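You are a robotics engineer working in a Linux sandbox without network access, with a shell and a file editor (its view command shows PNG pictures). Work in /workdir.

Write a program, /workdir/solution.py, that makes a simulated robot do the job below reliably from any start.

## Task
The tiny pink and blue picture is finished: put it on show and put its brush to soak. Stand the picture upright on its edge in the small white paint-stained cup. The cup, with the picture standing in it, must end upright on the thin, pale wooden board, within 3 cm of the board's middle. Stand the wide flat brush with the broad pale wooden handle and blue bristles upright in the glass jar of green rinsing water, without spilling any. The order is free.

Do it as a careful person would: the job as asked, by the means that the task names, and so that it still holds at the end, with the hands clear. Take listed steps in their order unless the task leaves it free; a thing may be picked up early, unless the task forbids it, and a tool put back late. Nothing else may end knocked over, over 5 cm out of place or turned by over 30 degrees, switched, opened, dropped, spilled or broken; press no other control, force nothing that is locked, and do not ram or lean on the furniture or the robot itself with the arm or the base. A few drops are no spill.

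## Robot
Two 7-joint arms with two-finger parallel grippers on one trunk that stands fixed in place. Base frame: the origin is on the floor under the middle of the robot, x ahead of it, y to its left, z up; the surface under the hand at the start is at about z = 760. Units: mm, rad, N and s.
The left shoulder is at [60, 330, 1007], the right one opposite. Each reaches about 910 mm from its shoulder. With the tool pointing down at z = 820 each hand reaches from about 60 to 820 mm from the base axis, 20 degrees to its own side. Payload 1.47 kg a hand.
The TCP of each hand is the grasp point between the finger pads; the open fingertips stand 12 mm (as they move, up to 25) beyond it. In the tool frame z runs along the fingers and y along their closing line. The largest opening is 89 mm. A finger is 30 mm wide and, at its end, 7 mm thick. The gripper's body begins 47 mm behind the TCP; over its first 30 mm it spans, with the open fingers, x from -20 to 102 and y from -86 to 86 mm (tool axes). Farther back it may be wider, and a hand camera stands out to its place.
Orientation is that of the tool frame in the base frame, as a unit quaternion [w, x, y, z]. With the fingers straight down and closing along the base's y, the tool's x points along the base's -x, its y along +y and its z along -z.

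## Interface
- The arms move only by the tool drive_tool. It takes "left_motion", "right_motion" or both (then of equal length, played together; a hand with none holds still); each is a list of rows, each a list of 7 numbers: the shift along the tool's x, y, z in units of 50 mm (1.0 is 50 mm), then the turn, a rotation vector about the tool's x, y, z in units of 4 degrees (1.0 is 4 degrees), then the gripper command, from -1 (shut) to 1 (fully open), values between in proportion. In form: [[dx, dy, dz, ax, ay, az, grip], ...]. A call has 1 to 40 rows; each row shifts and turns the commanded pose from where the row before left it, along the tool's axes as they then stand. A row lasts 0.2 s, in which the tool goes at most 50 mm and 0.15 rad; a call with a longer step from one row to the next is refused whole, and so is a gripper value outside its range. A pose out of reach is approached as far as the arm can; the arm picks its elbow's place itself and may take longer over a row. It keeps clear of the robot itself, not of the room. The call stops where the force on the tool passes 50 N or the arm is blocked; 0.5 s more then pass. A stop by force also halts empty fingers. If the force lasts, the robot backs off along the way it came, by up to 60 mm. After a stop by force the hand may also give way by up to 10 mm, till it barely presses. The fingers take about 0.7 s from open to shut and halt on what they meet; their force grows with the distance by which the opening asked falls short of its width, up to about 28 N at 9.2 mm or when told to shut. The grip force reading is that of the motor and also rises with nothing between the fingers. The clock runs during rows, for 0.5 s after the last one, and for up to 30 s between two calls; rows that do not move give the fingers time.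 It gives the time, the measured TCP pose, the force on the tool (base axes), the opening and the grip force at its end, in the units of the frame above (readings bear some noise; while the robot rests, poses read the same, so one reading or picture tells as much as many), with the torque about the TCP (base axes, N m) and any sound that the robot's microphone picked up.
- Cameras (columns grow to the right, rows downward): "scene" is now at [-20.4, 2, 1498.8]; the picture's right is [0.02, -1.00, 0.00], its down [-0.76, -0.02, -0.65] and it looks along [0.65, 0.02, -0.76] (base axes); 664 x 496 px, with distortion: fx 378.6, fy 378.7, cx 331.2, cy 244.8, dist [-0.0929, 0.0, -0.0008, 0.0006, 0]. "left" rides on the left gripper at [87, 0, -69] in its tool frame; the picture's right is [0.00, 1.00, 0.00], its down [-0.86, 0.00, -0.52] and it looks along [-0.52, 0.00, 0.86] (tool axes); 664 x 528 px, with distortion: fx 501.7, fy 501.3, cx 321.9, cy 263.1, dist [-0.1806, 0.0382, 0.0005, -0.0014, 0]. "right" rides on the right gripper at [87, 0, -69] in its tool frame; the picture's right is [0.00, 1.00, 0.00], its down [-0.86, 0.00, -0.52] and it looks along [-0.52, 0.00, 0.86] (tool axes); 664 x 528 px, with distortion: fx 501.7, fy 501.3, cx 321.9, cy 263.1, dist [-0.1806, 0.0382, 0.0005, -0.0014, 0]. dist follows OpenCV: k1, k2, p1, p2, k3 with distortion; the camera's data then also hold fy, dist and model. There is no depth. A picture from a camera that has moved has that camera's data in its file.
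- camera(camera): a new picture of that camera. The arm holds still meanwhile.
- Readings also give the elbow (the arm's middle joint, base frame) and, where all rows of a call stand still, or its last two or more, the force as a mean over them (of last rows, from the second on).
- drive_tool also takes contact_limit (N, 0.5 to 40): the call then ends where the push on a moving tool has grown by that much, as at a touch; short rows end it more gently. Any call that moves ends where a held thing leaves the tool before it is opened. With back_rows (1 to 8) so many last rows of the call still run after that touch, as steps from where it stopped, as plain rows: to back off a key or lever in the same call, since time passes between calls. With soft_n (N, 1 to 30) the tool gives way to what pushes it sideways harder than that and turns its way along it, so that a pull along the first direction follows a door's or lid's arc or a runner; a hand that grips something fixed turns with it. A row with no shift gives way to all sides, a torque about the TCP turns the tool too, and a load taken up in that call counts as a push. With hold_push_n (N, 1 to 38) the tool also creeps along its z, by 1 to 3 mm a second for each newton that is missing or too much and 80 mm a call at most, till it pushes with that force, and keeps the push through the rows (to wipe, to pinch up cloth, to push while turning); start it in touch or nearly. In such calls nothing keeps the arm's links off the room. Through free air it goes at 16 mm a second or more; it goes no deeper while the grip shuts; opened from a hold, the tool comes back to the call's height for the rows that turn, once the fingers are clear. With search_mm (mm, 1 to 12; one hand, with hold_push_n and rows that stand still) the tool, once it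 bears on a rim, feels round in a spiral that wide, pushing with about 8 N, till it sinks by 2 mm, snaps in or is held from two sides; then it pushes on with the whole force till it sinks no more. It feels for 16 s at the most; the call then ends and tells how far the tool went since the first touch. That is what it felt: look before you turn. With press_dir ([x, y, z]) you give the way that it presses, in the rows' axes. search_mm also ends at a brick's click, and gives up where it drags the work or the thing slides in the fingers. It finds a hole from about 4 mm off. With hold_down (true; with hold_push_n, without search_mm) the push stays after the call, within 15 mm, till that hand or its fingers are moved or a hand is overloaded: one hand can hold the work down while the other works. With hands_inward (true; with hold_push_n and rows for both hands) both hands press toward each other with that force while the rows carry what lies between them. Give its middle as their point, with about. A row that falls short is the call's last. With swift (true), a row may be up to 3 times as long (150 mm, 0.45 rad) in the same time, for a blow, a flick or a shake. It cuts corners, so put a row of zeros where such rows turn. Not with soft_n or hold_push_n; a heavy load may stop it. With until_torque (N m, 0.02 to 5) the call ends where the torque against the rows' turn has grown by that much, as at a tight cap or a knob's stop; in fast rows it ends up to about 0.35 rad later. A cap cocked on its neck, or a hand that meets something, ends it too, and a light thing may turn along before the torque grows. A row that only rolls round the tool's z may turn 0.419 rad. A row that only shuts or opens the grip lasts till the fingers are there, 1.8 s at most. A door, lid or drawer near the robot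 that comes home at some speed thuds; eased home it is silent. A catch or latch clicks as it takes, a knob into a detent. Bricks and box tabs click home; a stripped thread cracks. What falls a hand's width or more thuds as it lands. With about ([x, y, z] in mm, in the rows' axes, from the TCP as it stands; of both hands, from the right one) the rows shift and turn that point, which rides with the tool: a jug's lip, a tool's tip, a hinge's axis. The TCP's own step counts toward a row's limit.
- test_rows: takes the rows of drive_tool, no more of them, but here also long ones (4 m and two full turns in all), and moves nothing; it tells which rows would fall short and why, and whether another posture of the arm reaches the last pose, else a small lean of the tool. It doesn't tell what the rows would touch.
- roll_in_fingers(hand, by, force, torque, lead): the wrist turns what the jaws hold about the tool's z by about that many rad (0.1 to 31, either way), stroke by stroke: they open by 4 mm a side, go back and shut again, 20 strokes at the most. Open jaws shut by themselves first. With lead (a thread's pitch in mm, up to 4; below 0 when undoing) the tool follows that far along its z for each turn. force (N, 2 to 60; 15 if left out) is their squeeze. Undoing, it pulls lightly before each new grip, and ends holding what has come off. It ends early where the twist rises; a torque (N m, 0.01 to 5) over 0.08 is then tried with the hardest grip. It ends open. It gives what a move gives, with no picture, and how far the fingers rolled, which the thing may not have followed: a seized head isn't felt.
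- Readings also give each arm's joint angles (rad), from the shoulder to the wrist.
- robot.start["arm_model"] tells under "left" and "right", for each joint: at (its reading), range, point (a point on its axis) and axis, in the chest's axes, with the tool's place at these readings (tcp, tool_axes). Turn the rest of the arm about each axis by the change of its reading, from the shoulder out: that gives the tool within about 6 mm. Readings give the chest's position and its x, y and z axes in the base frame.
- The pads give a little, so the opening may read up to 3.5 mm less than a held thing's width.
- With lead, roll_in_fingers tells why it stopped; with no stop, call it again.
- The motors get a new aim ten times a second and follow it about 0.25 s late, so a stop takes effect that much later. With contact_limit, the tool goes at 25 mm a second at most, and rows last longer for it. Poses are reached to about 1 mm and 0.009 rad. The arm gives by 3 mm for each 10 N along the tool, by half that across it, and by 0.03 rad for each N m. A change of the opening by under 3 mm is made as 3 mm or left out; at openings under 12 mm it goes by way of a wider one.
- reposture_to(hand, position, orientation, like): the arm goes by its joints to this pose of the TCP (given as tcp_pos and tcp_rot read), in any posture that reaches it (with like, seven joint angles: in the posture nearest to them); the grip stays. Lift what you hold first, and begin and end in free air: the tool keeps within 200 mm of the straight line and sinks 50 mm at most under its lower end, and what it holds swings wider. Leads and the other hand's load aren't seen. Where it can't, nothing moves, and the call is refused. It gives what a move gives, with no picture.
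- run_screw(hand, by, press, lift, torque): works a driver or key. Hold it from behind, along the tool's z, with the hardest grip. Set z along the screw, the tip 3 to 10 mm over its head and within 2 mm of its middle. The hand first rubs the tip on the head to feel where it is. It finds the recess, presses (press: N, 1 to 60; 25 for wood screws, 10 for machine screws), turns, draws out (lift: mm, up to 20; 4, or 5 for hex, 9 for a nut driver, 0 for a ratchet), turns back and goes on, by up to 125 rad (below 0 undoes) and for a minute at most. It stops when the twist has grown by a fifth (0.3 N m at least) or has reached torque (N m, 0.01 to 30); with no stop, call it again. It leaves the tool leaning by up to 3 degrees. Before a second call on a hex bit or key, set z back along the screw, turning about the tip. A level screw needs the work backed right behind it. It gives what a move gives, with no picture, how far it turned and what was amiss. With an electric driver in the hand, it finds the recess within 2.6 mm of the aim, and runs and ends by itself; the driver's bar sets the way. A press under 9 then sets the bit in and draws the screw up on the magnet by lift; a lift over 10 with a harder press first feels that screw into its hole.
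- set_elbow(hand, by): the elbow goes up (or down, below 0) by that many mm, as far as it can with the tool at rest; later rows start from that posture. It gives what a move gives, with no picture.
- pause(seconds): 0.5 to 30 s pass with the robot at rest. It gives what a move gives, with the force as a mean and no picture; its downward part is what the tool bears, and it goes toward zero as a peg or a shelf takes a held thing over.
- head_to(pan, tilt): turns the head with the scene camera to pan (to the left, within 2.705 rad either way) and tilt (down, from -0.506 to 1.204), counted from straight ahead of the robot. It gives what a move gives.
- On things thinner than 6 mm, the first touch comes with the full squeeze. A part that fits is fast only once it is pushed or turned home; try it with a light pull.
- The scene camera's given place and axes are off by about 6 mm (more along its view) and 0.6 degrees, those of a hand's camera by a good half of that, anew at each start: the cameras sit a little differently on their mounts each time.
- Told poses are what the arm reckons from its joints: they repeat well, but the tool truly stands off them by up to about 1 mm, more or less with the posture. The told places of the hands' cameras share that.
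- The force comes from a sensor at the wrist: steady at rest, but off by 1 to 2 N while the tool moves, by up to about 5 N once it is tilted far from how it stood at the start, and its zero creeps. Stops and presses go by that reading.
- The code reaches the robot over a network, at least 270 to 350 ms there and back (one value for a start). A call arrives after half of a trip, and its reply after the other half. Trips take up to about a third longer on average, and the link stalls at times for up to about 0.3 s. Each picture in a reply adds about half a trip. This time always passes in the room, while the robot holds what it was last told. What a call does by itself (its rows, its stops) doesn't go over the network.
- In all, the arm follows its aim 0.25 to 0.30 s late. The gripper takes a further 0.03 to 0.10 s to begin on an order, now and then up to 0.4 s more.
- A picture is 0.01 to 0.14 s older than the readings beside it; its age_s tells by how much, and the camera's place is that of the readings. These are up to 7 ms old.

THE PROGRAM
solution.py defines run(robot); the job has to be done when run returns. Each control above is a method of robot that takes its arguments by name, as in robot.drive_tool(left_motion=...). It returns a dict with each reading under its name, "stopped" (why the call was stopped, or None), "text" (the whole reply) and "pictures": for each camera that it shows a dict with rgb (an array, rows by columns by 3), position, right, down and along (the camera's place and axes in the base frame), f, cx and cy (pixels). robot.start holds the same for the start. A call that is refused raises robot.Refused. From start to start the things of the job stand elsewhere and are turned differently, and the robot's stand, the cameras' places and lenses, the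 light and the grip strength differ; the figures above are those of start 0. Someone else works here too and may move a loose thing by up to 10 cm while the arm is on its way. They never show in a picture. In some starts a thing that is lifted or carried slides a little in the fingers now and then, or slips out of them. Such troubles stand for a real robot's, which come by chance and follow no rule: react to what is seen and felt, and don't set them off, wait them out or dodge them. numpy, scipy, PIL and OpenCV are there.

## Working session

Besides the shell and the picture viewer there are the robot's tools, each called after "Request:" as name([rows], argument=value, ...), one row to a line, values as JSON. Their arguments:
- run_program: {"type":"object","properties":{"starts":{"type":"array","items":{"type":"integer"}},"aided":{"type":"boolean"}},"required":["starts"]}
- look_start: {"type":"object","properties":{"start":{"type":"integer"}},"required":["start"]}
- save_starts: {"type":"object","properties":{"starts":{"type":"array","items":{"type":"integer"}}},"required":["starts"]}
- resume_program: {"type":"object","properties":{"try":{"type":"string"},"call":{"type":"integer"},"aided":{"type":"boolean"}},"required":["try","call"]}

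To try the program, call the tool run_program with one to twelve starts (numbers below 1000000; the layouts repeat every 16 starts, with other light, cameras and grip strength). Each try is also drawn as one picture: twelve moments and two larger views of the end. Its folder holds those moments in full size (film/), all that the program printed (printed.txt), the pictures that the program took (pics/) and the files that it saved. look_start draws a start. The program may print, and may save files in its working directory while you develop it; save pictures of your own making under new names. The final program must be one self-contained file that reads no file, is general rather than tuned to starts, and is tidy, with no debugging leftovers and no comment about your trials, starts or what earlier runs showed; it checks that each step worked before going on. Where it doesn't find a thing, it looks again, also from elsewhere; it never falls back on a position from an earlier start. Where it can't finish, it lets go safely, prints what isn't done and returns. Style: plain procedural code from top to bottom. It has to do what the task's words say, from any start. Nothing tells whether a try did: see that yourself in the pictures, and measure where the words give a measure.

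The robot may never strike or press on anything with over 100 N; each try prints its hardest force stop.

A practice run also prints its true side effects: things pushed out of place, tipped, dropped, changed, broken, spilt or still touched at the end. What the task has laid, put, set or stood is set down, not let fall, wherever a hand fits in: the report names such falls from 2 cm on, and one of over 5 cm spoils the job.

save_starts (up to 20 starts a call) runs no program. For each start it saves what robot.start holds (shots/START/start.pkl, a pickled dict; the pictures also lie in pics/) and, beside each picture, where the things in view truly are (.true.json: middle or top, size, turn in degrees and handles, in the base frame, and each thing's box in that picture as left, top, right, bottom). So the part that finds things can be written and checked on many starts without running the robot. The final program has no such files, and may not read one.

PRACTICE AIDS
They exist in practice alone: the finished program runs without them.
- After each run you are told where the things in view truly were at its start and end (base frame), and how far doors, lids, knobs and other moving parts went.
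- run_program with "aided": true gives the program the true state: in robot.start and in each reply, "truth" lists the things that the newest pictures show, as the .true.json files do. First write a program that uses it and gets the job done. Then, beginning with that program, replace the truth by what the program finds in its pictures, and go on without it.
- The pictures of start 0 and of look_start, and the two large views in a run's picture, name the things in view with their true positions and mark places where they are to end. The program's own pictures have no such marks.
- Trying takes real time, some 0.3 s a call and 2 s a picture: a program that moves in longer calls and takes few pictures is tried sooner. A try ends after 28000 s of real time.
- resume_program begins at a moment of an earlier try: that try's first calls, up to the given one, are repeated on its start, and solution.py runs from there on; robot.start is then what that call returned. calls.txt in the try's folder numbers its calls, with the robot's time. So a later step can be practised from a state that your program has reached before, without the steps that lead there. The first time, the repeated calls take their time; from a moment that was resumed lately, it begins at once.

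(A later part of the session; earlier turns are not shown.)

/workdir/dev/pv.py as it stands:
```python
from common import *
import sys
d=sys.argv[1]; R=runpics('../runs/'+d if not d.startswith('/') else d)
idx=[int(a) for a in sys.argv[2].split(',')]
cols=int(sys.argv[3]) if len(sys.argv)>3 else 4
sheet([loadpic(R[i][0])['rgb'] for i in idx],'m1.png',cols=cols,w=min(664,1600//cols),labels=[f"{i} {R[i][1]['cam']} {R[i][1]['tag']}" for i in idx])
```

Request:
run_program(starts=[1,2,3,4,5,6,11,14], aided=true)

```text
start 1: the program ran to its end; ended at 314 s after 140 calls; force stops 0; side effects: none; picture: runs/010_start1/film.png
truly, at the start (base frame, mm): acrylic picture tile middle [367.0, 37.0, 762.0], turned -53.0 degrees; white mixing cup middle [478.0, -18.0, 790.0], turned -77.0 degrees; birch plaque middle [523.0, 242.0, 764.0], turned 107.0 degrees; flat wash brush middle [280.0, -86.0, 763.0], turned 172.0 degrees; rinsing jar middle [524.0, 92.0, 812.0], turned -42.0 degrees; slate bottle cap middle [612.0, -184.0, 857.0], turned -110.0 degrees; crumpled paper wad middle [447.0, -226.0, 780.0], turned -90.0 degrees; paint palette middle [314.0, -221.0, 765.0], turned -86.0 degrees; green yarn loop middle [485.0, -154.0, 765.0]; water mister trigger middle [700.0, 271.0, 940.0], turned to -0.0 degrees (shut 0.0, open 20.0); navy bottle cap middle [625.0, -251.0, 857.0], turned -50.0 degrees; frosted mixing slab middle [320.0, 380.0, 763.0], turned -95.0 degrees; teal filbert brush middle [409.0, -282.0, 766.0], turned 25.0 degrees; rust bottle cap middle [662.0, -139.0, 857.0], turned -170.0 degrees; slate paint bottle middle [612.0, -184.0, 821.0], turned -110.0 degrees; blue pencil middle [506.0, -213.0, 763.0], turned 98.0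 degrees
truly, at the end (base frame, mm): acrylic picture tile middle [523.0, 242.0, 808.0], turned -101.0 degrees; white mixing cup middle [523.0, 242.0, 799.0], turned -48.0 degrees; birch plaque middle [523.0, 242.0, 764.0], turned 107.0 degrees; flat wash brush middle [503.0, 102.0, 838.0], turned -27.0 degrees; rinsing jar middle [524.0, 92.0, 812.0], turned -42.0 degrees; unfinished landscape painting middle [305.0, -525.0, 766.0], turned -93.0 degrees; small test panel middle [285.0, -650.0, 762.0], turned -98.0 degrees; frosted mixing slab middle [320.0, 380.0, 763.0], turned -95.0 degrees; yellow yarn scrap middle [420.0, -402.0, 776.0]; grey mixing plate middle [345.0, -385.0, 760.0], turned -90.0 degrees; cream liner brush middle [324.0, -349.0, 764.0], turned 32.0 degrees; red lead box middle [422.0, -409.0, 767.0], turned -143.0 degrees; green yarn ball middle [473.0, -432.0, 783.0]; blue flat brush middle [295.0, -340.0, 771.0], turned 24.0 degrees; sponge middle [470.0, 430.0, 776.0]; birch spotter brush middle [317.0, -335.0, 765.0], turned 26.0 degrees
truly, parts that move: water mister trigger turns from 0 (shut) to 20 (open) degrees: -0 at the start, -0 to -0 on the way, -0 at the end
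Setback: the tile is no longer in its place
Done: the picture stands in the cup on the board, and the brush in the jar.

start 2: the program ran to its end; ended at 321 s after 137 calls; force stops 0; side effects: none; picture: runs/010_start2/film.png
truly, at the start (base frame, mm): acrylic picture tile middle [324.0, 23.0, 762.0], turned 59.0 degrees; white mixing cup middle [413.0, -18.0, 790.0], turned -5.0 degrees; birch plaque middle [462.0, 242.0, 764.0], turned -176.0 degrees; flat wash brush middle [352.0, -87.0, 763.0], turned -10.0 degrees; rinsing jar middle [540.0, 51.0, 812.0], turned 67.0 degrees; slate bottle cap middle [612.0, -184.0, 857.0], turned -110.0 degrees; frosted mixing slab middle [320.0, 380.0, 763.0], turned -95.0 degrees; crumpled paper wad middle [447.0, -226.0, 780.0], turned -90.0 degrees; water mister trigger middle [700.0, 271.0, 940.0], turned to -0.0 degrees (shut 0.0, open 20.0); paint palette middle [314.0, -221.0, 765.0], turned -86.0 degrees; green yarn loop middle [485.0, -154.0, 765.0]; navy bottle cap middle [625.0, -251.0, 857.0], turned -50.0 degrees; rust bottle cap middle [662.0, -139.0, 857.0], turned -170.0 degrees; slate paint bottle middle [612.0, -184.0, 821.0], turned -110.0 degrees; teal filbert brush middle [409.0, -282.0, 766.0], turned 25.0 degrees; blue pencil middle [506.0, -213.0, 763.0], turned 98.0 degrees
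truly, at the end (base frame, mm): acrylic picture tile middle [464.0, 243.0, 808.0], turned 78.0 degrees; white mixing cup middle [462.0, 244.0, 799.0], turned 27.0 degrees; birch plaque middle [462.0, 242.0, 764.0], turned -176.0 degrees; flat wash brush middle [519.0, 62.0, 838.0], turned -31.0 degrees; rinsing jar middle [540.0, 51.0, 812.0], turned 67.0 degrees; unfinished landscape painting middle [305.0, -525.0, 766.0], turned -93.0 degrees; small test panel middle [285.0, -650.0, 762.0], turned -98.0 degrees; frosted mixing slab middle [320.0, 380.0, 763.0], turned -95.0 degrees; yellow yarn scrap middle [420.0, -402.0, 776.0]; grey mixing plate middle [345.0, -385.0, 760.0], turned -90.0 degrees; cream liner brush middle [324.0, -349.0, 764.0], turned 32.0 degrees; red lead box middle [422.0, -409.0, 767.0], turned -143.0 degrees; green yarn ball middle [473.0, -432.0, 783.0]; blue flat brush middle [295.0, -340.0, 771.0], turned 24.0 degrees; birch spotter brush middle [317.0, -335.0, 765.0], turned 26.0 degrees; sponge middle [470.0, 430.0, 776.0]
truly, parts that move: water mister trigger turns from 0 (shut) to 20 (open) degrees: -0 at the start, -0 to -0 on the way, -0 at the end; paint turntable turns from 0 (shut) to 360 (open) degrees: -0 at the start, -0 to -0 on the way, -0 at the end
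Setback: the cup is no longer in its place
Done: the picture stands in the cup on the board, and the brush in the jar.

start 3: the program ran to its end; ended at 312 s after 126 calls; force stops 0; side effects: none; picture: runs/010_start3/film.png
truly, at the start (base frame, mm): acrylic picture tile middle [541.0, 18.0, 762.0], turned 90.0 degrees; white mixing cup middle [637.0, 50.0, 790.0], turned -63.0 degrees; birch plaque middle [437.0, -1.0, 764.0], turned 97.0 degrees; flat wash brush middle [489.0, -99.0, 763.0], turned 171.0 degrees; rinsing jar middle [535.0, 265.0, 812.0], turned 8.0 degrees; paint palette middle [364.0, -271.0, 765.0], turned -86.0 degrees; crumpled paper wad middle [497.0, -276.0, 780.0], turned -90.0 degrees; green yarn loop middle [535.0, -204.0, 765.0]; green round brush middle [363.0, -338.0, 763.0], turned 4.0 degrees; teal filbert brush middle [459.0, -332.0, 766.0], turned 25.0 degrees; frosted mixing slab middle [370.0, 330.0, 763.0], turned -95.0 degrees; slate bottle cap middle [662.0, -234.0, 857.0], turned -110.0 degrees; slate blue brush middle [352.0, -360.0, 763.0], turned 14.0 degrees; silver shader brush middle [326.0, -357.0, 764.0], turned 12.0 degrees; black rigger brush middle [354.0, -367.0, 769.0], turned 19.0 degrees; black detail brush middle [305.0, -351.0, 762.0], turned 8.0 degrees
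truly, at the end (base frame, mm): acrylic picture tile middle [440.0, -2.0, 808.0], turned 131.0 degrees; white mixing cup middle [440.0, -2.0, 799.0], turned -78.0 degrees; birch plaque middle [437.0, -1.0, 764.0], turned 97.0 degrees; flat wash brush middle [511.0, 265.0, 838.0], turned -10.0 degrees; rinsing jar middle [535.0, 265.0, 812.0], turned 8.0 degrees; unfinished landscape painting middle [355.0, -575.0, 766.0], turned -93.0 degrees; cream liner brush middle [374.0, -399.0, 764.0], turned 32.0 degrees; blue flat brush middle [345.0, -390.0, 771.0], turned 24.0 degrees; grey mixing plate middle [395.0, -435.0, 760.0], turned -90.0 degrees; birch spotter brush middle [367.0, -385.0, 765.0], turned 26.0 degrees; amber round brush middle [355.0, -382.0, 764.0], turned 26.0 degrees; black rigger brush middle [354.0, -367.0, 769.0], turned 19.0 degrees; black long brush middle [338.0, -374.0, 763.0], turned 19.0 degrees; silver shader brush middle [326.0, -357.0, 764.0], turned 12.0 degrees; yellow yarn scrap middle [470.0, -452.0, 776.0]; slate blue brush middle [352.0, -360.0, 763.0], turned 14.0 degrees
truly, parts that move: water mister trigger turns from 0 (shut) to 20 (open) degrees: -0 at the start, -0 to -0 on the way, -0 at the end
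Done: the picture stands in the cup on the board, and the brush in the jar.

start 4: the program ran to its end; ended at 407 s after 164 calls; force stops 0; side effects: none; picture: runs/010_start4/film.png
truly, at the start (base frame, mm): acrylic picture tile middle [353.0, 96.0, 762.0], turned -124.0 degrees; white mixing cup middle [631.0, -64.0, 790.0], turned 97.0 degrees; birch plaque middle [517.0, 120.0, 764.0], turned -54.0 degrees; flat wash brush middle [361.0, -115.0, 763.0], turned 141.0 degrees; rinsing jar middle [500.0, -65.0, 812.0], turned -75.0 degrees; paint palette middle [414.0, -271.0, 765.0], turned -86.0 degrees; crumpled paper wad middle [547.0, -276.0, 780.0], turned -90.0 degrees; green round brush middle [413.0, -338.0, 763.0], turned 4.0 degrees; teal filbert brush middle [509.0, -332.0, 766.0], turned 25.0 degrees; black rigger brush middle [404.0, -367.0, 769.0], turned 19.0 degrees; slate blue brush middle [402.0, -360.0, 763.0], turned 14.0 degrees; silver shader brush middle [376.0, -357.0, 764.0], turned 12.0 degrees; green yarn loop middle [585.0, -204.0, 765.0]; black detail brush middle [355.0, -351.0, 762.0], turned 8.0 degrees; blue flat brush middle [395.0, -390.0, 771.0], turned 24.0 degrees; black long brush middle [388.0, -374.0, 763.0], turned 19.0 degrees
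truly, at the end (base frame, mm): acrylic picture tile middle [518.0, 123.0, 808.0], turned -114.0 degrees; white mixing cup middle [519.0, 122.0, 799.0], turned 117.0 degrees; birch plaque middle [517.0, 120.0, 764.0], turned -54.0 degrees; flat wash brush middle [481.0, -51.0, 838.0], turned -42.0 degrees; rinsing jar middle [500.0, -65.0, 812.0], turned -75.0 degrees; unfinished landscape painting middle [405.0, -575.0, 766.0], turned -93.0 degrees; blue flat brush middle [395.0, -390.0, 771.0], turned 24.0 degrees; cream liner brush middle [424.0, -399.0, 764.0], turned 32.0 degrees; birch spotter brush middle [417.0, -385.0, 765.0], turned 26.0 degrees; black long brush middle [388.0, -374.0, 763.0], turned 19.0 degrees; amber round brush middle [405.0, -382.0, 764.0], turned 26.0 degrees; black rigger brush middle [404.0, -367.0, 769.0], turned 19.0 degrees; grey mixing plate middle [445.0, -435.0, 760.0], turned -90.0 degrees; silver shader brush middle [376.0, -357.0, 764.0], turned 12.0 degrees; black detail brush middle [355.0, -351.0, 762.0], turned 8.0 degrees; slate blue brush middle [402.0, -360.0, 763.0], turned 14.0 degrees
truly, parts that move: water mister trigger turns from 0 (shut) to 20 (open) degrees: -0 at the start, -0 to -0 on the way, -0 at the end
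Setback: the right hand did not get hold of the tile
Done: the picture stands in the cup on the board, and the brush in the jar.

start 5: the program ran to its end; ended at 1248 s after 560 calls; force stops 0; side effects: none; picture: runs/010_start5/film.png
truly, at the start (base frame, mm): acrylic picture tile middle [414.0, -27.0, 762.0], turned 155.0 degrees; white mixing cup middle [642.0, -74.0, 790.0], turned -51.0 degrees; birch plaque middle [530.0, 46.0, 764.0], turned 78.0 degrees; flat wash brush middle [409.0, -158.0, 763.0], turned -9.0 degrees; rinsing jar middle [666.0, 200.0, 812.0], turned -167.0 degrees; paint palette middle [414.0, -271.0, 765.0], turned -86.0 degrees; crumpled paper wad middle [547.0, -276.0, 780.0], turned -90.0 degrees; green round brush middle [413.0, -338.0, 763.0], turned 4.0 degrees; black detail brush middle [355.0, -351.0, 762.0], turned 8.0 degrees; silver shader brush middle [376.0, -357.0, 764.0], turned 12.0 degrees; slate blue brush middle [402.0, -360.0, 763.0], turned 14.0 degrees; black rigger brush middle [404.0, -367.0, 769.0], turned 19.0 degrees; green yarn loop middle [585.0, -204.0, 765.0]; frosted mixing slab middle [420.0, 330.0, 763.0], turned -95.0 degrees; teal filbert brush middle [509.0, -332.0, 766.0], turned 25.0 degrees; black long brush middle [388.0, -374.0, 763.0], turned 19.0 degrees
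truly, at the end (base frame, mm): acrylic picture tile middle [532.0, 46.0, 808.0], turned 59.0 degrees; white mixing cup middle [531.0, 46.0, 799.0], turned -35.0 degrees; birch plaque middle [530.0, 46.0, 764.0], turned 79.0 degrees; flat wash brush middle [438.0, 61.0, 767.0], turned -57.0 degrees; rinsing jar middle [666.0, 200.0, 812.0], turned -167.0 degrees; unfinished landscape painting middle [405.0, -575.0, 766.0], turned -93.0 degrees; blue flat brush middle [395.0, -390.0, 771.0], turned 24.0 degrees; cream liner brush middle [424.0, -399.0, 764.0], turned 32.0 degrees; birch spotter brush middle [417.0, -385.0, 765.0], turned 26.0 degrees; black long brush middle [388.0, -374.0, 763.0], turned 19.0 degrees; amber round brush middle [405.0, -382.0, 764.0], turned 26.0 degrees; black rigger brush middle [404.0, -367.0, 769.0], turned 19.0 degrees; grey mixing plate middle [445.0, -435.0, 760.0], turned -90.0 degrees; silver shader brush middle [376.0, -357.0, 764.0], turned 12.0 degrees; black detail brush middle [355.0, -351.0, 762.0], turned 8.0 degrees; slate blue brush middle [402.0, -360.0, 763.0], turned 14.0 degrees
truly, parts that move: water mister trigger turns from 0 (shut) to 20 (open) degrees: -0 at the start, -0 to -0 on the way, -0 at the end; paint turntable turns from 0 (shut) to 360 (open) degrees: -0 at the start, -0 to -0 on the way, -0 at the end
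Setback: the right hand did not get to [ 826. -160.  954.]
Setback: the jar is no longer in its place
Setback: the brush has slipped in the right hand
Setback: the jar is no longer in its place
Setback: the jar is no longer in its place
Setback: the jar is no longer in its place
Setback: the jar is no longer in its place
Setback: the board is not where it was seen
Setback: the board is not where it was seen
Setback: the board is not where it was seen
Setback: the board is not where it was seen
Setback: the board is not where it was seen
Setback: the tile is nowhere to be seen
Setback: the tile is nowhere to be seen
Setback: the tile is nowhere to be seen
Setback: the tile is nowhere to be seen
Not done: the cup does not stand on the board.
Not done: the tile does not stand in the cup.
Not done: the brush does not stand in the jar.

start 6: the program ran to its end; ended at 312 s after 134 calls; force stops 0; side effects: none; picture: runs/010_start6/film.png
truly, at the start (base frame, mm): acrylic picture tile middle [313.0, 19.0, 762.0], turned 153.0 degrees; white mixing cup middle [432.0, -78.0, 790.0], turned -9.0 degrees; birch plaque middle [415.0, 143.0, 764.0], turned 164.0 degrees; flat wash brush middle [296.0, -99.0, 763.0], turned 160.0 degrees; rinsing jar middle [554.0, 111.0, 812.0], turned -67.0 degrees; water mister trigger middle [700.0, 221.0, 940.0], turned to -0.0 degrees (shut 0.0, open 20.0); slate bottle cap middle [612.0, -234.0, 857.0], turned -110.0 degrees; frosted mixing slab middle [320.0, 330.0, 763.0], turned -95.0 degrees; crumpled paper wad middle [447.0, -276.0, 780.0], turned -90.0 degrees; paint palette middle [314.0, -271.0, 765.0], turned -86.0 degrees; green yarn loop middle [485.0, -204.0, 765.0]; navy bottle cap middle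 [625.0, -301.0, 857.0], turned -50.0 degrees; rust bottle cap middle [662.0, -189.0, 857.0], turned -170.0 degrees; sponge middle [470.0, 380.0, 776.0]; slate paint bottle middle [612.0, -234.0, 821.0], turned -110.0 degrees; teal filbert brush middle [409.0, -332.0, 766.0], turned 25.0 degrees
truly, at the end (base frame, mm): acrylic picture tile middle [413.0, 140.0, 808.0], turned 62.0 degrees; white mixing cup middle [413.0, 140.0, 799.0], turned 11.0 degrees; birch plaque middle [415.0, 143.0, 764.0], turned 164.0 degrees; flat wash brush middle [533.0, 122.0, 838.0], turned -21.0 degrees; rinsing jar middle [554.0, 111.0, 812.0], turned -67.0 degrees; unfinished landscape painting middle [305.0, -575.0, 766.0], turned -93.0 degrees; grey mixing plate middle [345.0, -435.0, 760.0], turned -90.0 degrees; cream liner brush middle [324.0, -399.0, 764.0], turned 32.0 degrees; yellow yarn scrap middle [420.0, -452.0, 776.0]; blue flat brush middle [295.0, -390.0, 771.0], turned 24.0 degrees; birch spotter brush middle [317.0, -385.0, 765.0], turned 26.0 degrees; red lead box middle [422.0, -459.0, 767.0], turned -143.0 degrees; amber round brush middle [305.0, -382.0, 764.0], turned 26.0 degrees; black rigger brush middle [304.0, -367.0, 769.0], turned 19.0 degrees; black long brush middle [288.0, -374.0, 763.0], turned 19.0 degrees; green yarn ball middle [473.0, -482.0, 783.0]
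truly, parts that move: water mister trigger turns from 0 (shut) to 20 (open) degrees: -0 at the start, -0 to -0 on the way, -0 at the end
Done: the picture stands in the cup on the board, and the brush in the jar.

start 11: the program ran to its end; ended at 313 s after 133 calls; force stops 0; side effects: none; picture: runs/010_start11/film.png
truly, at the start (base frame, mm): acrylic picture tile middle [345.0, -81.0, 762.0], turned -151.0 degrees; white mixing cup middle [461.0, -176.0, 790.0], turned -30.0 degrees; birch plaque middle [558.0, -13.0, 764.0], turned 76.0 degrees; flat wash brush middle [247.0, -140.0, 763.0], turned -81.0 degrees; rinsing jar middle [598.0, 153.0, 812.0], turned -115.0 degrees; water mister trigger middle [700.0, 171.0, 940.0], turned to -0.0 degrees (shut 0.0, open 20.0); paint palette middle [314.0, -321.0, 765.0], turned -86.0 degrees; crumpled paper wad middle [447.0, -326.0, 780.0], turned -90.0 degrees; slate bottle cap middle [612.0, -284.0, 857.0], turned -110.0 degrees; green yarn loop middle [485.0, -254.0, 765.0]; frosted mixing slab middle [320.0, 280.0, 763.0], turned -95.0 degrees; green round brush middle [313.0, -388.0, 763.0], turned 4.0 degrees; teal filbert brush middle [409.0, -382.0, 766.0], turned 25.0 degrees; blue pencil middle [505.0, -313.0, 763.0], turned 98.0 degrees; grey crochet hook middle [514.0, -303.0, 763.0], turned 101.0 degrees; slate blue brush middle [302.0, -410.0, 763.0], turned 14.0 degrees
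truly, at the end (base frame, mm): acrylic picture tile middle [562.0, -14.0, 808.0], turned -124.0 degrees; white mixing cup middle [562.0, -14.0, 799.0], turned -18.0 degrees; birch plaque middle [558.0, -13.0, 764.0], turned 76.0 degrees; flat wash brush middle [576.0, 159.0, 838.0], turned -20.0 degrees; rinsing jar middle [598.0, 153.0, 812.0], turned -115.0 degrees; blue flat brush middle [295.0, -440.0, 771.0], turned 24.0 degrees; cream liner brush middle [324.0, -449.0, 764.0], turned 32.0 degrees; grey mixing plate middle [345.0, -485.0, 760.0], turned -90.0 degrees; birch spotter brush middle [317.0, -435.0, 765.0], turned 26.0 degrees; amber round brush middle [305.0, -432.0, 764.0], turned 26.0 degrees; black rigger brush middle [304.0, -417.0, 769.0], turned 19.0 degrees; yellow yarn scrap middle [420.0, -502.0, 776.0]; black long brush middle [288.0, -424.0, 763.0], turned 19.0 degrees; unfinished landscape painting middle [305.0, -625.0, 766.0], turned -93.0 degrees; slate blue brush middle [302.0, -410.0, 763.0], turned 14.0 degrees; red lead box middle [422.0, -509.0, 767.0], turned -143.0 degrees
truly, parts that move: water mister trigger turns from 0 (shut) to 20 (open) degrees: -0 at the start, -0 to -0 on the way, -0 at the end
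Setback: the tile is no longer in its place
Done: the picture stands in the cup on the board, and the brush in the jar.

start 14: the program ran to its end; ended at 342 s after 148 calls; force stops 0; side effects: none; picture: runs/010_start14/film.png
truly, at the start (base frame, mm): acrylic picture tile middle [233.0, -11.0, 762.0], turned -15.0 degrees; white mixing cup middle [450.0, 127.0, 790.0], turned 116.0 degrees; birch plaque middle [385.0, -76.0, 764.0], turned 104.0 degrees; flat wash brush middle [365.0, -179.0, 763.0], turned 7.0 degrees; rinsing jar middle [571.0, 106.0, 812.0], turned -152.0 degrees; crumpled paper wad middle [447.0, -276.0, 780.0], turned -90.0 degrees; paint palette middle [314.0, -271.0, 765.0], turned -86.0 degrees; slate bottle cap middle [612.0, -234.0, 857.0], turned -110.0 degrees; green yarn loop middle [485.0, -204.0, 765.0]; teal filbert brush middle [409.0, -332.0, 766.0], turned 25.0 degrees; green round brush middle [313.0, -338.0, 763.0], turned 4.0 degrees; blue pencil middle [506.0, -263.0, 763.0], turned 98.0 degrees; grey crochet hook middle [514.0, -253.0, 763.0], turned 101.0 degrees; navy bottle cap middle [625.0, -301.0, 857.0], turned -50.0 degrees; slate paint bottle middle [612.0, -234.0, 821.0], turned -110.0 degrees; slate blue brush middle [302.0, -360.0, 763.0], turned 14.0 degrees
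truly, at the end (base frame, mm): acrylic picture tile middle [384.0, -74.0, 808.0], turned -52.0 degrees; white mixing cup middle [384.0, -75.0, 799.0], turned 94.0 degrees; birch plaque middle [385.0, -76.0, 764.0], turned 104.0 degrees; flat wash brush middle [550.0, 115.0, 838.0], turned -23.0 degrees; rinsing jar middle [571.0, 106.0, 812.0], turned -152.0 degrees; unfinished landscape painting middle [305.0, -575.0, 766.0], turned -93.0 degrees; grey mixing plate middle [345.0, -435.0, 760.0], turned -90.0 degrees; cream liner brush middle [324.0, -399.0, 764.0], turned 32.0 degrees; yellow yarn scrap middle [420.0, -452.0, 776.0]; blue flat brush middle [295.0, -390.0, 771.0], turned 24.0 degrees; birch spotter brush middle [317.0, -385.0, 765.0], turned 26.0 degrees; red lead box middle [422.0, -459.0, 767.0], turned -143.0 degrees; amber round brush middle [305.0, -382.0, 764.0], turned 26.0 degrees; black rigger brush middle [304.0, -367.0, 769.0], turned 19.0 degrees; black long brush middle [288.0, -374.0, 763.0], turned 19.0 degrees; green yarn ball middle [473.0, -482.0, 783.0]
truly, parts that move: water mister trigger turns from 0 (shut) to 20 (open) degrees: -0 at the start, -0 to -0 on the way, -0 at the end
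Setback: the board is no longer in its place
Done: the picture stands in the cup on the board, and the brush in the jar.
```

```bash
cd /workdir; python dev/summ.py 010; grep -n "" runs/010_start5/log.txt | sed -n '28,175p' | cut -d: -f2- | grep -v "find \(tile\|brush\|jar\|board\) score 0.[5-9].*err \[-\?[0-9]\.[0-9], -\?[0-9]\." | cut -c1-150 | head -120
```

```text
010_start1 | b0.206 w0.396 b0.184 w0.406 | [53/p19] the tile is no longer in its place; [139/p42] DONE
010_start11 | b0.072 w0.359 b0.091 w0.349 | [46/p16] the tile is no longer in its place; [132/p39] DONE
010_start14 | b0.221 w0.409 b0.219 w0.408 | [31/p10] the board is no longer in its place; [147/p41] DONE
010_start2 | b0.181 w0.396 b0.186 w0.4 | [25/p9] the cup is no longer in its place; [136/p40] DONE
010_start3 | b0.216 w0.374 b0.221 w0.371 | [125/p36] DONE
010_start4 | b0.19 w0.016 w0.347 b0.197 w0.017 w0.35 | [68/p24] the right hand did not get hold of the tile; [163/p49] DONE
010_start5 | b0.214 | [66/p20] the right hand did not get to [ 826. -160.  954.]; [158/p41] the jar is no longer in its place; [178/p44] the brush has slipped in the right hand; [210/p49] the jar is no longer in its place; [248/p54] the jar is no longer in its place; [286/p59] the jar is no longer in its place; [324/p64] the jar is no longer in its place; [351/p71] the board is not where it was seen; [363/p77] the board is not where it was seen; [375/p83] the board is not where it was seen; [387/p89] the board is not where it was seen; [399/p95] the board is not where it was seen; [434/p110] the tile is nowhere to be seen; [468/p124] the tile is nowhere to be seen; [502/p138] the tile is nowhere to be seen; [536/p152] the tile is nowhere to be seen; [560/p165] Not done: the cup does not stand on the board.; [560/p165] Not done: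 the tile does not stand in the cup.; [560/p165] Not done: the brush does not stand in the jar.
010_start6 | b0.27 w0.633 b0.274 w0.146 | [133/p40] DONE
14 38.4 survey/calibrate R [423.9, -149.0, 955.6] w 88.8 0.1 F [0.4, -0.1, 0.1] q7 0.017  
15   PIC 5 right survey/calibrate
16 43.2 survey/calibrate R [399.1, -184.8, 955.5] w 88.8 0.0 F [0.5, -0.5, 0.2] q7 2.025  
17   PIC 6 right survey/calibrate
      find brush score 1.00 [409.9, -162.0, 770.7, 351] err [0.9, -4.0, 4.7]
      calibrate ('right',) {'left': array([ 2.2681545, -0.3212338, -2.3714836]), 'right': array([-3.39460915,  1.78389916,  4.48724441])}
      plan_cup () ('right', np.float64(2.792526803190927), array([576.47492874, -17.00440255, 793.08533108]))
18 52.5 move_cup/close_look R [499.8, 34.6, 955.5] w 80.0 0.0 F [0.3, -0.2, 0.5] q7 -2.731  
19   PIC 7 right move_cup/close_look
      find board score 1.00 [531.6, 45.2, 768.2, 79] err [1.6, -0.8, -0.8]
20 55.1 move_cup/close_look R [604.4, -77.2, 955.4] w 80.0 0.1 F [0.1, -0.3, 0.3] q7 -2.756  
21   PIC 8 right move_cup/close_look
      find cup score 0.46 [643.6, -74.3, 818.5, 0] err [1.6, -0.3, -1.5]
22 57.0 move_cup/move R [643.7, -74.3, 900.8] w 80.0 0.0 F [-0.2, 0.0, 1.3] q7 -2.782  
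23 60.5 move_cup/feel R [643.6, -74.0, 843.8] w 80.0 0.1 F [0.1, -0.1, 0.5] q7 -2.775  
24   PIC 9 right move_cup/confirm
      find cup score 0.45 [644.2, -73.8, 819.1, 0] err [2.2, 0.2, -0.9]
25 63.4 move_cup/feel R [644.1, -73.8, 817.5] w 80.0 0.1 F [0.0, -0.1, 0.4] q7 -2.772  
26 64.7 move_cup/grip/set_fingers R [644.4, -74.4, 818.4] w 61.2 9.6 F [0.2, -0.1, 1.4] q7 -2.763  
27 66.0 move_cup/move R [644.5, -73.8, 845.4] w 61.2 10.0 F [0.2, -0.1, 0.2] q7 -2.763  
28 68.1 move_cup/move R [576.8, -16.4, 844.4] w 61.2 9.7 F [0.1, -0.1, 0.1] q7 -2.74  
29 70.2 move_cup/move R [531.7, 44.8, 845.6] w 61.2 9.5 F [0.2, -0.1, 0.0] q7 -2.738  
30   PIC 10 right move_cup/confirm
      truth cup [529.0, 45.0, 817.0] tilt 1 yaw -35.0
      find board score 0.35 [532.7, 45.6, 768.6, 78] err [2.7, -0.4, -0.4]
31 74.7 move_cup/feel R [533.1, 45.4, 827.7] w 61.2 10.1 F [0.4, -0.1, 0.9] q7 -2.735 TOUCH 
32 76.1 move_cup/release/set_fingers R [533.1, 45.4, 827.7] w 80.5 0.0 F [0.2, 0.2, 0.6] q7 -2.735  
33 78.5 move_cup/rise R [532.3, 45.3, 955.3] w 80.5 0.1 F [0.1, -0.2, 0.4] q7 -2.744  
34 83.4 survey/park R [298.2, -519.8, 1020.0] w 80.5 0.0 F [0.2, 0.2, 0.2] q7 -1.297  
35   PIC 11 scene survey
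      truth cup [531.0, 45.0, 799.0] tilt 0 yaw -35.0
      find board score 0.36 [526.0, 41.4, 767.3, 78] err [-4.0, -4.6, -1.7]
      find board score 0.37 [525.9, 41.3, 767.3, 78] err [-4.1, -4.7, -1.7]
      find cup score 0.38 [809.0, -239.8, 819.4, 0] err [278.0, -284.8, -9.6]
      find cup score 0.43 [520.9, 41.5, 828.8, 0] err [-10.1, -3.5, -0.2]
      find jar score 0.89 [652.8, 192.8, 814.3, 0] err [-13.2, -7.2, -1.7]
      find brush score 1.00 [401.1, -159.6, 764.3, 351] err [-7.9, -1.6, -1.7]
36 89.9 cup_on_board/close_look L [553.4, 32.0, 954.6] w 88.8 0.0 F [0.0, 0.2, -0.1] q7 0.349  
37   PIC 12 left cup_on_board/close_look
      find cup score 0.73 [531.9, 45.1, 830.5, 0] err [0.9, 0.1, 1.5]
38 92.5 cup_on_board/close_look L [553.4, 32.9, 955.1] w 88.8 0.0 F [0.0, 0.3, 0.0] q7 0.335  
39   PIC 13 left cup_on_board/close_look
      find board score 0.43 [529.5, 46.0, 769.0, 79] err [-0.5, -0.0, -0.0]
40 97.7 survey/park L [300.5, 519.8, 1020.2] w 88.8 0.0 F [0.0, 0.1, -0.3] q7 -0.26  
41   PIC 14 scene survey
      find board score 0.40 [525.9, 41.2, 767.3, 78] err [-4.1, -4.8, -1.7]
      find cup score 0.40 [808.8, -239.7, 819.2, 0] err [277.8, -284.7, -9.8]
      find jar score 0.79 [652.6, 192.6, 814.5, 0] err [-13.4, -7.4, -1.5]
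      find brush score 1.00 [401.1, -159.6, 764.3, 351] err [-7.9, -1.6, -1.7]
      plan_flat ('tile',) ('left', 1, 1)
42 103.7 pick_flat/close_look L [400.0, -4.3, 956.8] w 56.8 0.1 F [0.0, 0.0, -0.2] q7 1.791  
43   PIC 15 left pick_flat/close_look
44 106.2 pick_flat/move L [411.1, -14.0, 925.8] w 56.8 0.2 F [0.2, 0.2, -0.2] q7 1.782  
45 108.2 pick_flat/move L [411.1, -14.0, 829.8] w 56.8 0.1 F [0.2, 0.1, -0.1] q7 1.758  
46   PIC 16 left pick_flat/confirm
47 111.1 pick_flat/feel L [412.9, -19.6, 796.4] w 56.8 0.1 F [0.1, 0.2, 0.1] q7 1.761  
48 114.6 pick_flat/feel L [413.1, -19.6, 781.8] w 56.8 0.0 F [-0.3, 0.3, 0.5] q7 1.744 TOUCH 
49 115.7 pick_flat/move L [413.1, -19.3, 784.1] w 56.8 0.1 F [0.0, 0.1, -0.2] q7 1.758  
50 117.8 pick_flat/grip/set_fingers L [413.0, -19.3, 784.2] w 41.2 27.7 F [0.1, 0.2, -0.1] q7 1.758  
51 121.1 pick_flat/move L [412.7, -19.5, 955.1] w 40.7 27.5 F [0.1, 0.2, -0.4] q7 1.815  
52 123.6 hand_over/move L [409.3, 19.3, 944.6] w 40.7 28.0 F [0.4, -0.2, 0.2] q7 1.114  
53 127.0 hand_over/move R [408.7, -73.0, 1006.5] w 29.9 0.0 F [0.3, 1.5, 1.4] q7 -0.234  
54 130.3 hand_over/feel R [409.7, -31.0, 965.6] w 29.9 0.1 F [0.2, 1.5, 1.4] q7 -0.283  
55 131.8 hand_over/grip/set_fingers R [410.1, -32.5, 964.8] w 4.4 25.5 F [1.1, -0.9, 1.3] q7 -0.291  
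56 133.2 hand_over/release/set_fingers L [409.7, 19.3, 945.2] w 60.7 0.0 F [0.3, -0.1, -0.1] q7 1.114  
57 135.1 hand_over/back_off/move L [408.9, 69.3, 993.8] w 60.7 0.0 F [0.0, -0.4, -0.3] q7 1.098  
58 138.6 hand_over/park L [299.6, 520.4, 1019.8] w 60.7 0.1 F [0.0, -0.1, -0.2] q7 0.942  
59 142.8 lower_into/close_look R [746.7, -188.0, 955.1] w 3.9 25.5 F [0.3, 0.5, 0.7] q7 -1.243  
60   PIC 17 right lower_into/close_look
      truth tile [747.0, -184.0, 913.0] tilt 89 yaw -98.0
      find cup score 0.22 [825.3, -159.7, 806.6, 0] err [294.3, -204.7, -22.4]
61 144.8 lower_into/close_look R [746.4, -187.0, 955.1] w 3.9 25.9 F [0.1, 0.4, 0.6] q7 -1.241  
62   PIC 18 right lower_into/close_look
      find cup score 0.14 [819.3, -169.0, 814.7, 0] err [288.3, -214.0, -14.3]
63 146.6 lower_into/close_look R [746.4, -187.3, 955.0] w 3.9 25.9 F [-0.2, 0.3, 0.4] q7 -1.248  
64   PIC 19 right lower_into/close_look
      find cup score 0.15 [819.3, -169.7, 812.8, 0] err [288.3, -214.7, -16.2]
65 148.4 lower_into/close_look R [747.1, -186.6, 953.9] w 3.9 25.4 F [0.1, 0.1, 0.6] q7 -1.255  
66   PIC 20 right lower_into/close_look
      find cup score 0.20 [825.9, -159.8, 805.6, 0] err [294.9, -204.8, -23.4]
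67 150.2 lower_into/move R [746.7, -186.6, 954.6] w 3.9 25.5 F [0.0, 0.4, 0.5] q7 -1.255  
68 151.3 lower_into/move R [746.9, -186.9, 953.5] w 3.9 25.4 F [0.1, 0.5, 0.6] q7 -1.257  
!! Setback: the right hand did not get to [ 826. -160.  954.]
69 156.1 let_go/put_back/hand_over/move R [409.2, -33.1, 964.2] w 3.9 25.8 F [0.1, 1.6, 1.2] q7 -0.297  
70 159.4 let_go/put_back/hand_over/move L [408.8, 61.8, 986.4] w 66.7 0.1 F [0.5, -0.2, -0.2] q7 1.101  
71 162.8 let_go/put_back/hand_over/feel L [410.8, 19.0, 944.6] w 66.7 0.2 F [-0.1, -0.2, 0.1] q7 1.114  
72 164.3 let_go/put_back/hand_over/grip/set_fingers L [409.8, 19.3, 944.6] w 41.2 28.0 F [-3.2, -0.6, 1.5] q7 1.112  
73 165.7 let_go/put_back/hand_over/release/set_fingers R [409.1, -33.3, 964.6] w 23.9 0.1 F [0.2, 1.8, 1.5] q7 -0.286  
74 167.6 let_go/put_back/hand_over/back_off/move R [409.6, -81.9, 1014.5] w 23.9 0.0 F [0.4, 2.0, 1.5] q7 -0.227  
75 171.6 let_go/put_back/hand_over/park R [301.9, -521.6, 1017.8] w 23.9 0.1 F [0.1, 0.2, 0.4] q7 0.63  
76 174.1 let_go/put_back/move L [413.4, -18.3, 954.8] w 41.2 28.1 F [0.1, 0.3, -0.2] q7 1.806  
77 181.4 let_go/put_back/feel L [413.6, -18.8, 797.5] w 41.2 27.9 F [0.1, 0.2, -0.2] q7 1.761  
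78 184.3 let_go/put_back/feel L [413.3, -18.9, 785.7] w 41.2 27.7 F [0.1, 0.2, 0.4] q7 1.759 TOUCH 
79 185.6 let_go/put_back/release/set_fingers L [413.2, -19.0, 785.7] w 57.3 0.0 F [-0.1, -0.1, 0.0] q7 1.759  
80 188.3 survey/park/rise L [413.3, -18.6, 955.3] w 57.3 0.0 F [0.0, 0.0, -0.1] q7 1.815  
81 192.8 survey/park L [301.5, 519.4, 1019.9] w 57.3 0.0 F [0.0, -0.1, -0.1] q7 1.031  
82   PIC 21 scene survey
      truth tile [415.0, -25.0, 762.0] tilt 0 yaw 156.0
      find board score 0.36 [526.2, 41.2, 767.3, 78] err [-3.8, -4.8, -1.7]
      find board score 0.36 [526.2, 41.2, 767.4, 78] err [-3.8, -4.8, -1.6]
      find cup score 0.35 [808.8, -239.4, 819.4, 0] err [277.8, -284.4, -9.6]
      find cup score 0.12 [846.3, -145.7, 820.1, 0] err [315.3, -190.7, -8.9]
      find jar score 0.89 [652.5, 192.6, 814.6, 0] err [-13.5, -7.4, -1.4]
      find brush score 1.00 [401.0, -159.6, 764.1, 351] err [-8.0, -1.6, -1.9]
83 198.3 need/seek R [725.1, -235.0, 1020.3] w 23.9 0.1 F [0.3, 0.2, 0.6] q7 0.307  
84   PIC 22 right need/seek
      find cup score 0.21 [681.0, -232.8, 827.8, 0] err [150.0, -277.8, -1.2]
85 200.7 need/seek/close_look R [704.7, -229.3, 954.6] w 23.9 0.1 F [-0.1, 0.0, 0.8] q7 0.098  
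86   PIC 23 right need/seek/close_look
      find cup score 0.15 [707.2, -323.0, 816.0, 0] err [176.2, -368.0, -13.0]
87 202.4 need/seek/close_look R [706.1, -228.8, 954.9] w 23.9 0.1 F [-0.1, 0.6, 0.5] q7 0.101  
88   PIC 24 right need/seek/close_look
      find cup score 0.16 [686.1, -206.2, 818.1, 0] err [155.1, -251.2, -10.9]
89 204.4 need/seek/close_look R [688.6, -286.5, 955.3] w 23.9 0.0 F [-0.2, 0.4, 0.1] q7 0.002  
90   PIC 25 right need/seek/close_look
      find cup score 0.18 [738.1, -359.9, 811.9, 0] err [207.1, -404.9, -17.1]
91 207.4 need/seek/close_look R [672.6, -179.9, 954.7] w 23.9 0.0 F [0.2, 0.1, 0.3] q7 0.19  
92   PIC 26 right need/seek/close_look
      find cup score 0.23 [680.8, -287.6, 818.8, 0] err [149.8, -332.6, -10.2]
93 209.4 need/seek/close_look R [651.4, -237.0, 954.6] w 23.9 0.1 F [-0.1, 0.2, 0.3] q7 0.087  
```

```bash
cd /workdir; awk '/^14[0-9] /{p=1} p' runs/010_start5/log.txt | grep -v "park\|score 0.0" | cut -c1-140 | head -75; cd dev; python pv.py 010_start5 14,15,16,38,39,40,41,42,43,44,45,67
```

```text
140   PIC 39 right pick_flat/confirm
      find brush score 1.00 [408.4, -159.0, 766.5, 351] err [-0.6, -1.0, 0.5]
141 317.5 pick_flat/feel R [413.0, -159.8, 796.0] w 32.0 0.0 F [0.2, 0.0, 0.8] q7 0.675  
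142 320.5 pick_flat/feel R [414.2, -159.5, 784.9] w 32.0 0.0 F [0.3, -0.2, 0.6] q7 0.717 TOUCH 
143 321.6 pick_flat/move R [412.7, -160.4, 785.6] w 32.0 0.0 F [0.1, 0.1, 0.6] q7 0.731  
144 322.9 pick_flat/grip/set_fingers R [412.9, -160.3, 785.7] w 16.3 27.6 F [0.3, 0.3, 0.1] q7 0.731  
145 326.3 pick_flat/move R [412.5, -159.3, 955.6] w 16.3 27.4 F [0.0, 0.1, 0.2] q7 0.449  
146 330.4 hand_over/move R [409.7, -19.8, 944.5] w 16.3 28.4 F [0.8, 2.2, 1.3] q7 1.216  
147 334.5 hand_over/move L [409.3, 90.9, 1023.4] w 32.0 0.1 F [0.1, -0.2, 0.1] q7 -0.442  
148 338.1 hand_over/feel L [409.4, 48.6, 981.2] w 32.0 0.1 F [0.3, -0.3, 0.0] q7 -0.442  
149 339.6 hand_over/grip/set_fingers L [409.4, 49.0, 980.8] w 5.5 26.4 F [0.6, 1.1, 0.2] q7 -0.445  
150 341.0 hand_over/release/set_fingers R [409.9, -20.3, 944.4] w 35.2 0.1 F [0.4, 2.1, 1.3] q7 1.21  
151 343.0 hand_over/back_off/move R [409.5, -69.7, 993.9] w 35.2 0.0 F [0.5, 2.1, 1.4] q7 1.253  
153 348.0 lower_into/rise L [409.0, 48.5, 1024.3] w 5.5 26.7 F [-0.1, -0.4, 0.1] q7 -0.368  
154 352.7 lower_into/close_look L [608.8, 176.4, 1024.5] w 5.5 27.0 F [-0.1, -0.4, 0.0] q7 -2.03  
155   PIC 40 left lower_into/close_look
      truth brush [623.0, 175.0, 955.0] tilt 101 yaw -5.0
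      find jar score 0.44 [665.0, 199.5, 814.6, 0] err [-1.0, -0.5, -1.4]
156 355.0 lower_into/move L [639.1, 205.6, 1022.2] w 5.5 26.3 F [-0.2, -0.3, 0.0] q7 -2.066  
157 356.2 lower_into/feel L [639.0, 205.6, 1022.7] w 5.5 26.6 F [-0.3, 0.0, 0.0] q7 -2.066  
158   PIC 41 left lower_into/confirm
      truth brush [653.0, 204.0, 953.0] tilt 101 yaw -5.0
      find jar score 0.41 [674.8, 212.2, 829.4, 0] err [8.8, 12.2, 13.4]
!! Setback: the jar is no longer in its place
159 358.0 let_go/put_back/rise L [638.7, 205.4, 1029.4] w 5.5 26.9 F [-0.4, -0.3, -0.1] q7 -2.07  
160 362.7 let_go/put_back/hand_over/move L [409.5, 48.4, 981.5] w 5.5 27.0 F [0.1, -0.2, 0.1] q7 -0.44  
161 366.0 let_go/put_back/hand_over/move R [408.9, -61.6, 986.6] w 42.3 0.1 F [0.8, 2.2, 1.6] q7 1.267  
162 369.4 let_go/put_back/hand_over/feel R [410.3, -19.6, 943.6] w 42.3 0.1 F [0.5, 2.2, 1.3] q7 1.206  
163 370.9 let_go/put_back/hand_over/grip/set_fingers R [409.9, -19.8, 943.4] w 16.3 28.0 F [-2.0, 1.9, 2.0] q7 1.208  
164 372.3 let_go/put_back/hand_over/release/set_fingers L [409.3, 48.8, 981.4] w 26.0 0.1 F [0.1, -0.2, 0.2] q7 -0.44  
165 375.0 let_go/put_back/hand_over/back_off/move L [409.7, 97.1, 1030.8] w 26.0 0.1 F [0.1, -0.3, 0.3] q7 -0.436  
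167 383.0 let_go/put_back/move R [413.9, -160.2, 954.7] w 16.3 28.4 F [0.3, -0.1, 0.0] q7 0.443  
168 390.1 let_go/put_back/feel R [413.4, -160.2, 799.1] w 16.3 27.5 F [0.1, -0.1, 0.2] q7 0.675  
169 392.7 let_go/put_back/feel R [413.5, -159.6, 790.2] w 16.3 28.2 F [0.2, 0.2, 0.3] q7 0.705 TOUCH 
170 394.2 let_go/put_back/release/set_fingers R [413.4, -159.6, 790.2] w 32.4 0.1 F [0.1, 0.5, 0.4] q7 0.707  
173   PIC 42 scene survey
      truth brush [410.0, -159.0, 763.0] tilt 0 yaw -9.0
      find board score 0.36 [526.1, 41.3, 767.2, 78] err [-3.9, -4.7, -1.8]
      find board score 0.36 [526.1, 41.3, 767.2, 78] err [-3.9, -4.7, -1.8]
      find cup score 0.37 [809.3, -239.9, 819.2, 0] err [278.3, -285.9, -9.8]
      find cup score 0.42 [809.2, -239.9, 819.3, 0] err [278.2, -285.9, -9.7]
      find jar score 0.84 [652.5, 192.6, 814.6, 0] err [-13.5, -7.4, -1.4]
      find tile score 0.10 [579.1, -113.7, 763.8, 90] err [47.1, -159.7, 5.8]
      find brush score 1.00 [402.2, -160.1, 764.4, 351] err [-7.8, -1.1, -1.6]
      plan_flat ('brush',) ('right', 1, 1)
174 405.8 pick_flat/close_look R [427.1, -166.0, 956.1] w 32.4 0.1 F [0.3, 0.3, 0.4] q7 0.454  
175   PIC 43 right pick_flat/close_look
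      find brush score 1.00 [410.3, -159.4, 767.8, 351] err [0.3, -0.4, 1.8]
176 408.4 pick_flat/move R [416.2, -160.3, 925.1] w 32.4 0.0 F [0.4, 0.1, 0.2] q7 0.476  
177 410.3 pick_flat/move R [414.9, -158.9, 830.0] w 32.4 0.0 F [0.1, 0.1, 0.4] q7 0.597  
178   PIC 44 right pick_flat/confirm
      find brush score 1.00 [409.5, -159.6, 766.5, 351] err [-0.5, -0.6, 0.5]
179 413.2 pick_flat/feel R [414.1, -160.5, 796.0] w 32.4 0.1 F [0.2, 0.2, 0.4] q7 0.682  
180 416.1 pick_flat/feel R [415.0, -160.1, 784.9] w 32.4 0.1 F [0.1, 0.2, 0.3] q7 0.714 TOUCH 
181 417.3 pick_flat/move R [413.7, -160.9, 785.6] w 32.4 0.0 F [0.3, 0.2, 0.2] q7 0.703  
182 418.9 pick_flat/grip/set_fingers R [414.0, -160.8, 785.8] w 16.3 28.0 F [0.4, 0.1, 0.3] q7 0.703  
183 422.2 pick_flat/move R [414.0, -161.1, 954.2] w 16.3 28.1 F [0.1, 0.0, -0.1] q7 0.457  
184 426.7 hand_over/move R [410.6, -19.9, 946.2] w 0.0 20.3 F [0.1, 2.2, 1.5] q7 1.218 stopped in row 16 (right hand): the held thing left t
!! Setback: the brush has slipped in the right hand
187   PIC 45 scene survey
      truth brush [433.0, 67.0, 763.0] tilt 180 yaw -56.0
      find board score 0.43 [525.5, 41.4, 767.2, 77] err [-4.5, -4.6, -1.8]
      find cup score 0.40 [808.5, -239.3, 819.6, 0] err [277.5, -285.3, -9.4]
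      find cup score 0.37 [808.5, -239.2, 819.6, 0] err [277.5, -285.2, -9.4]
      find jar score 0.77 [653.1, 192.7, 814.3, 0] err [-12.9, -7.3, -1.7]
      find tile score 0.11 [592.7, -99.3, 763.8, -1] err [60.7, -145.3, 5.8]
      find brush score 1.00 [424.4, 62.8, 764.1, 304] err [-8.6, -4.2, -1.9]
      plan_flat ('brush',) ('right', 1, 1)
188 436.9 pick_flat/close_look R [438.6, 41.6, 952.8] w 32.0 0.1 F [0.7, 0.5, 0.0] q7 1.969  
189   PIC 46 right pick_flat/close_look
      find brush score 1.00 [432.5, 66.1, 767.0, 304] err [-0.5, -0.9, 1.0]
190 438.8 pick_flat/move R [434.8, 62.4, 924.0] w 32.0 0.1 F [0.2, 0.5, 0.0] q7 2.03  
191 440.7 pick_flat/move R [435.3, 61.7, 829.9] w 32.0 0.0 F [0.2, 0.3, 0.6] q7 2.11  
192   PIC 47 right pick_flat/confirm
      find brush score 0.96 [431.9, 66.4, 766.4, 304] err [-1.1, -0.6, 0.4]
```

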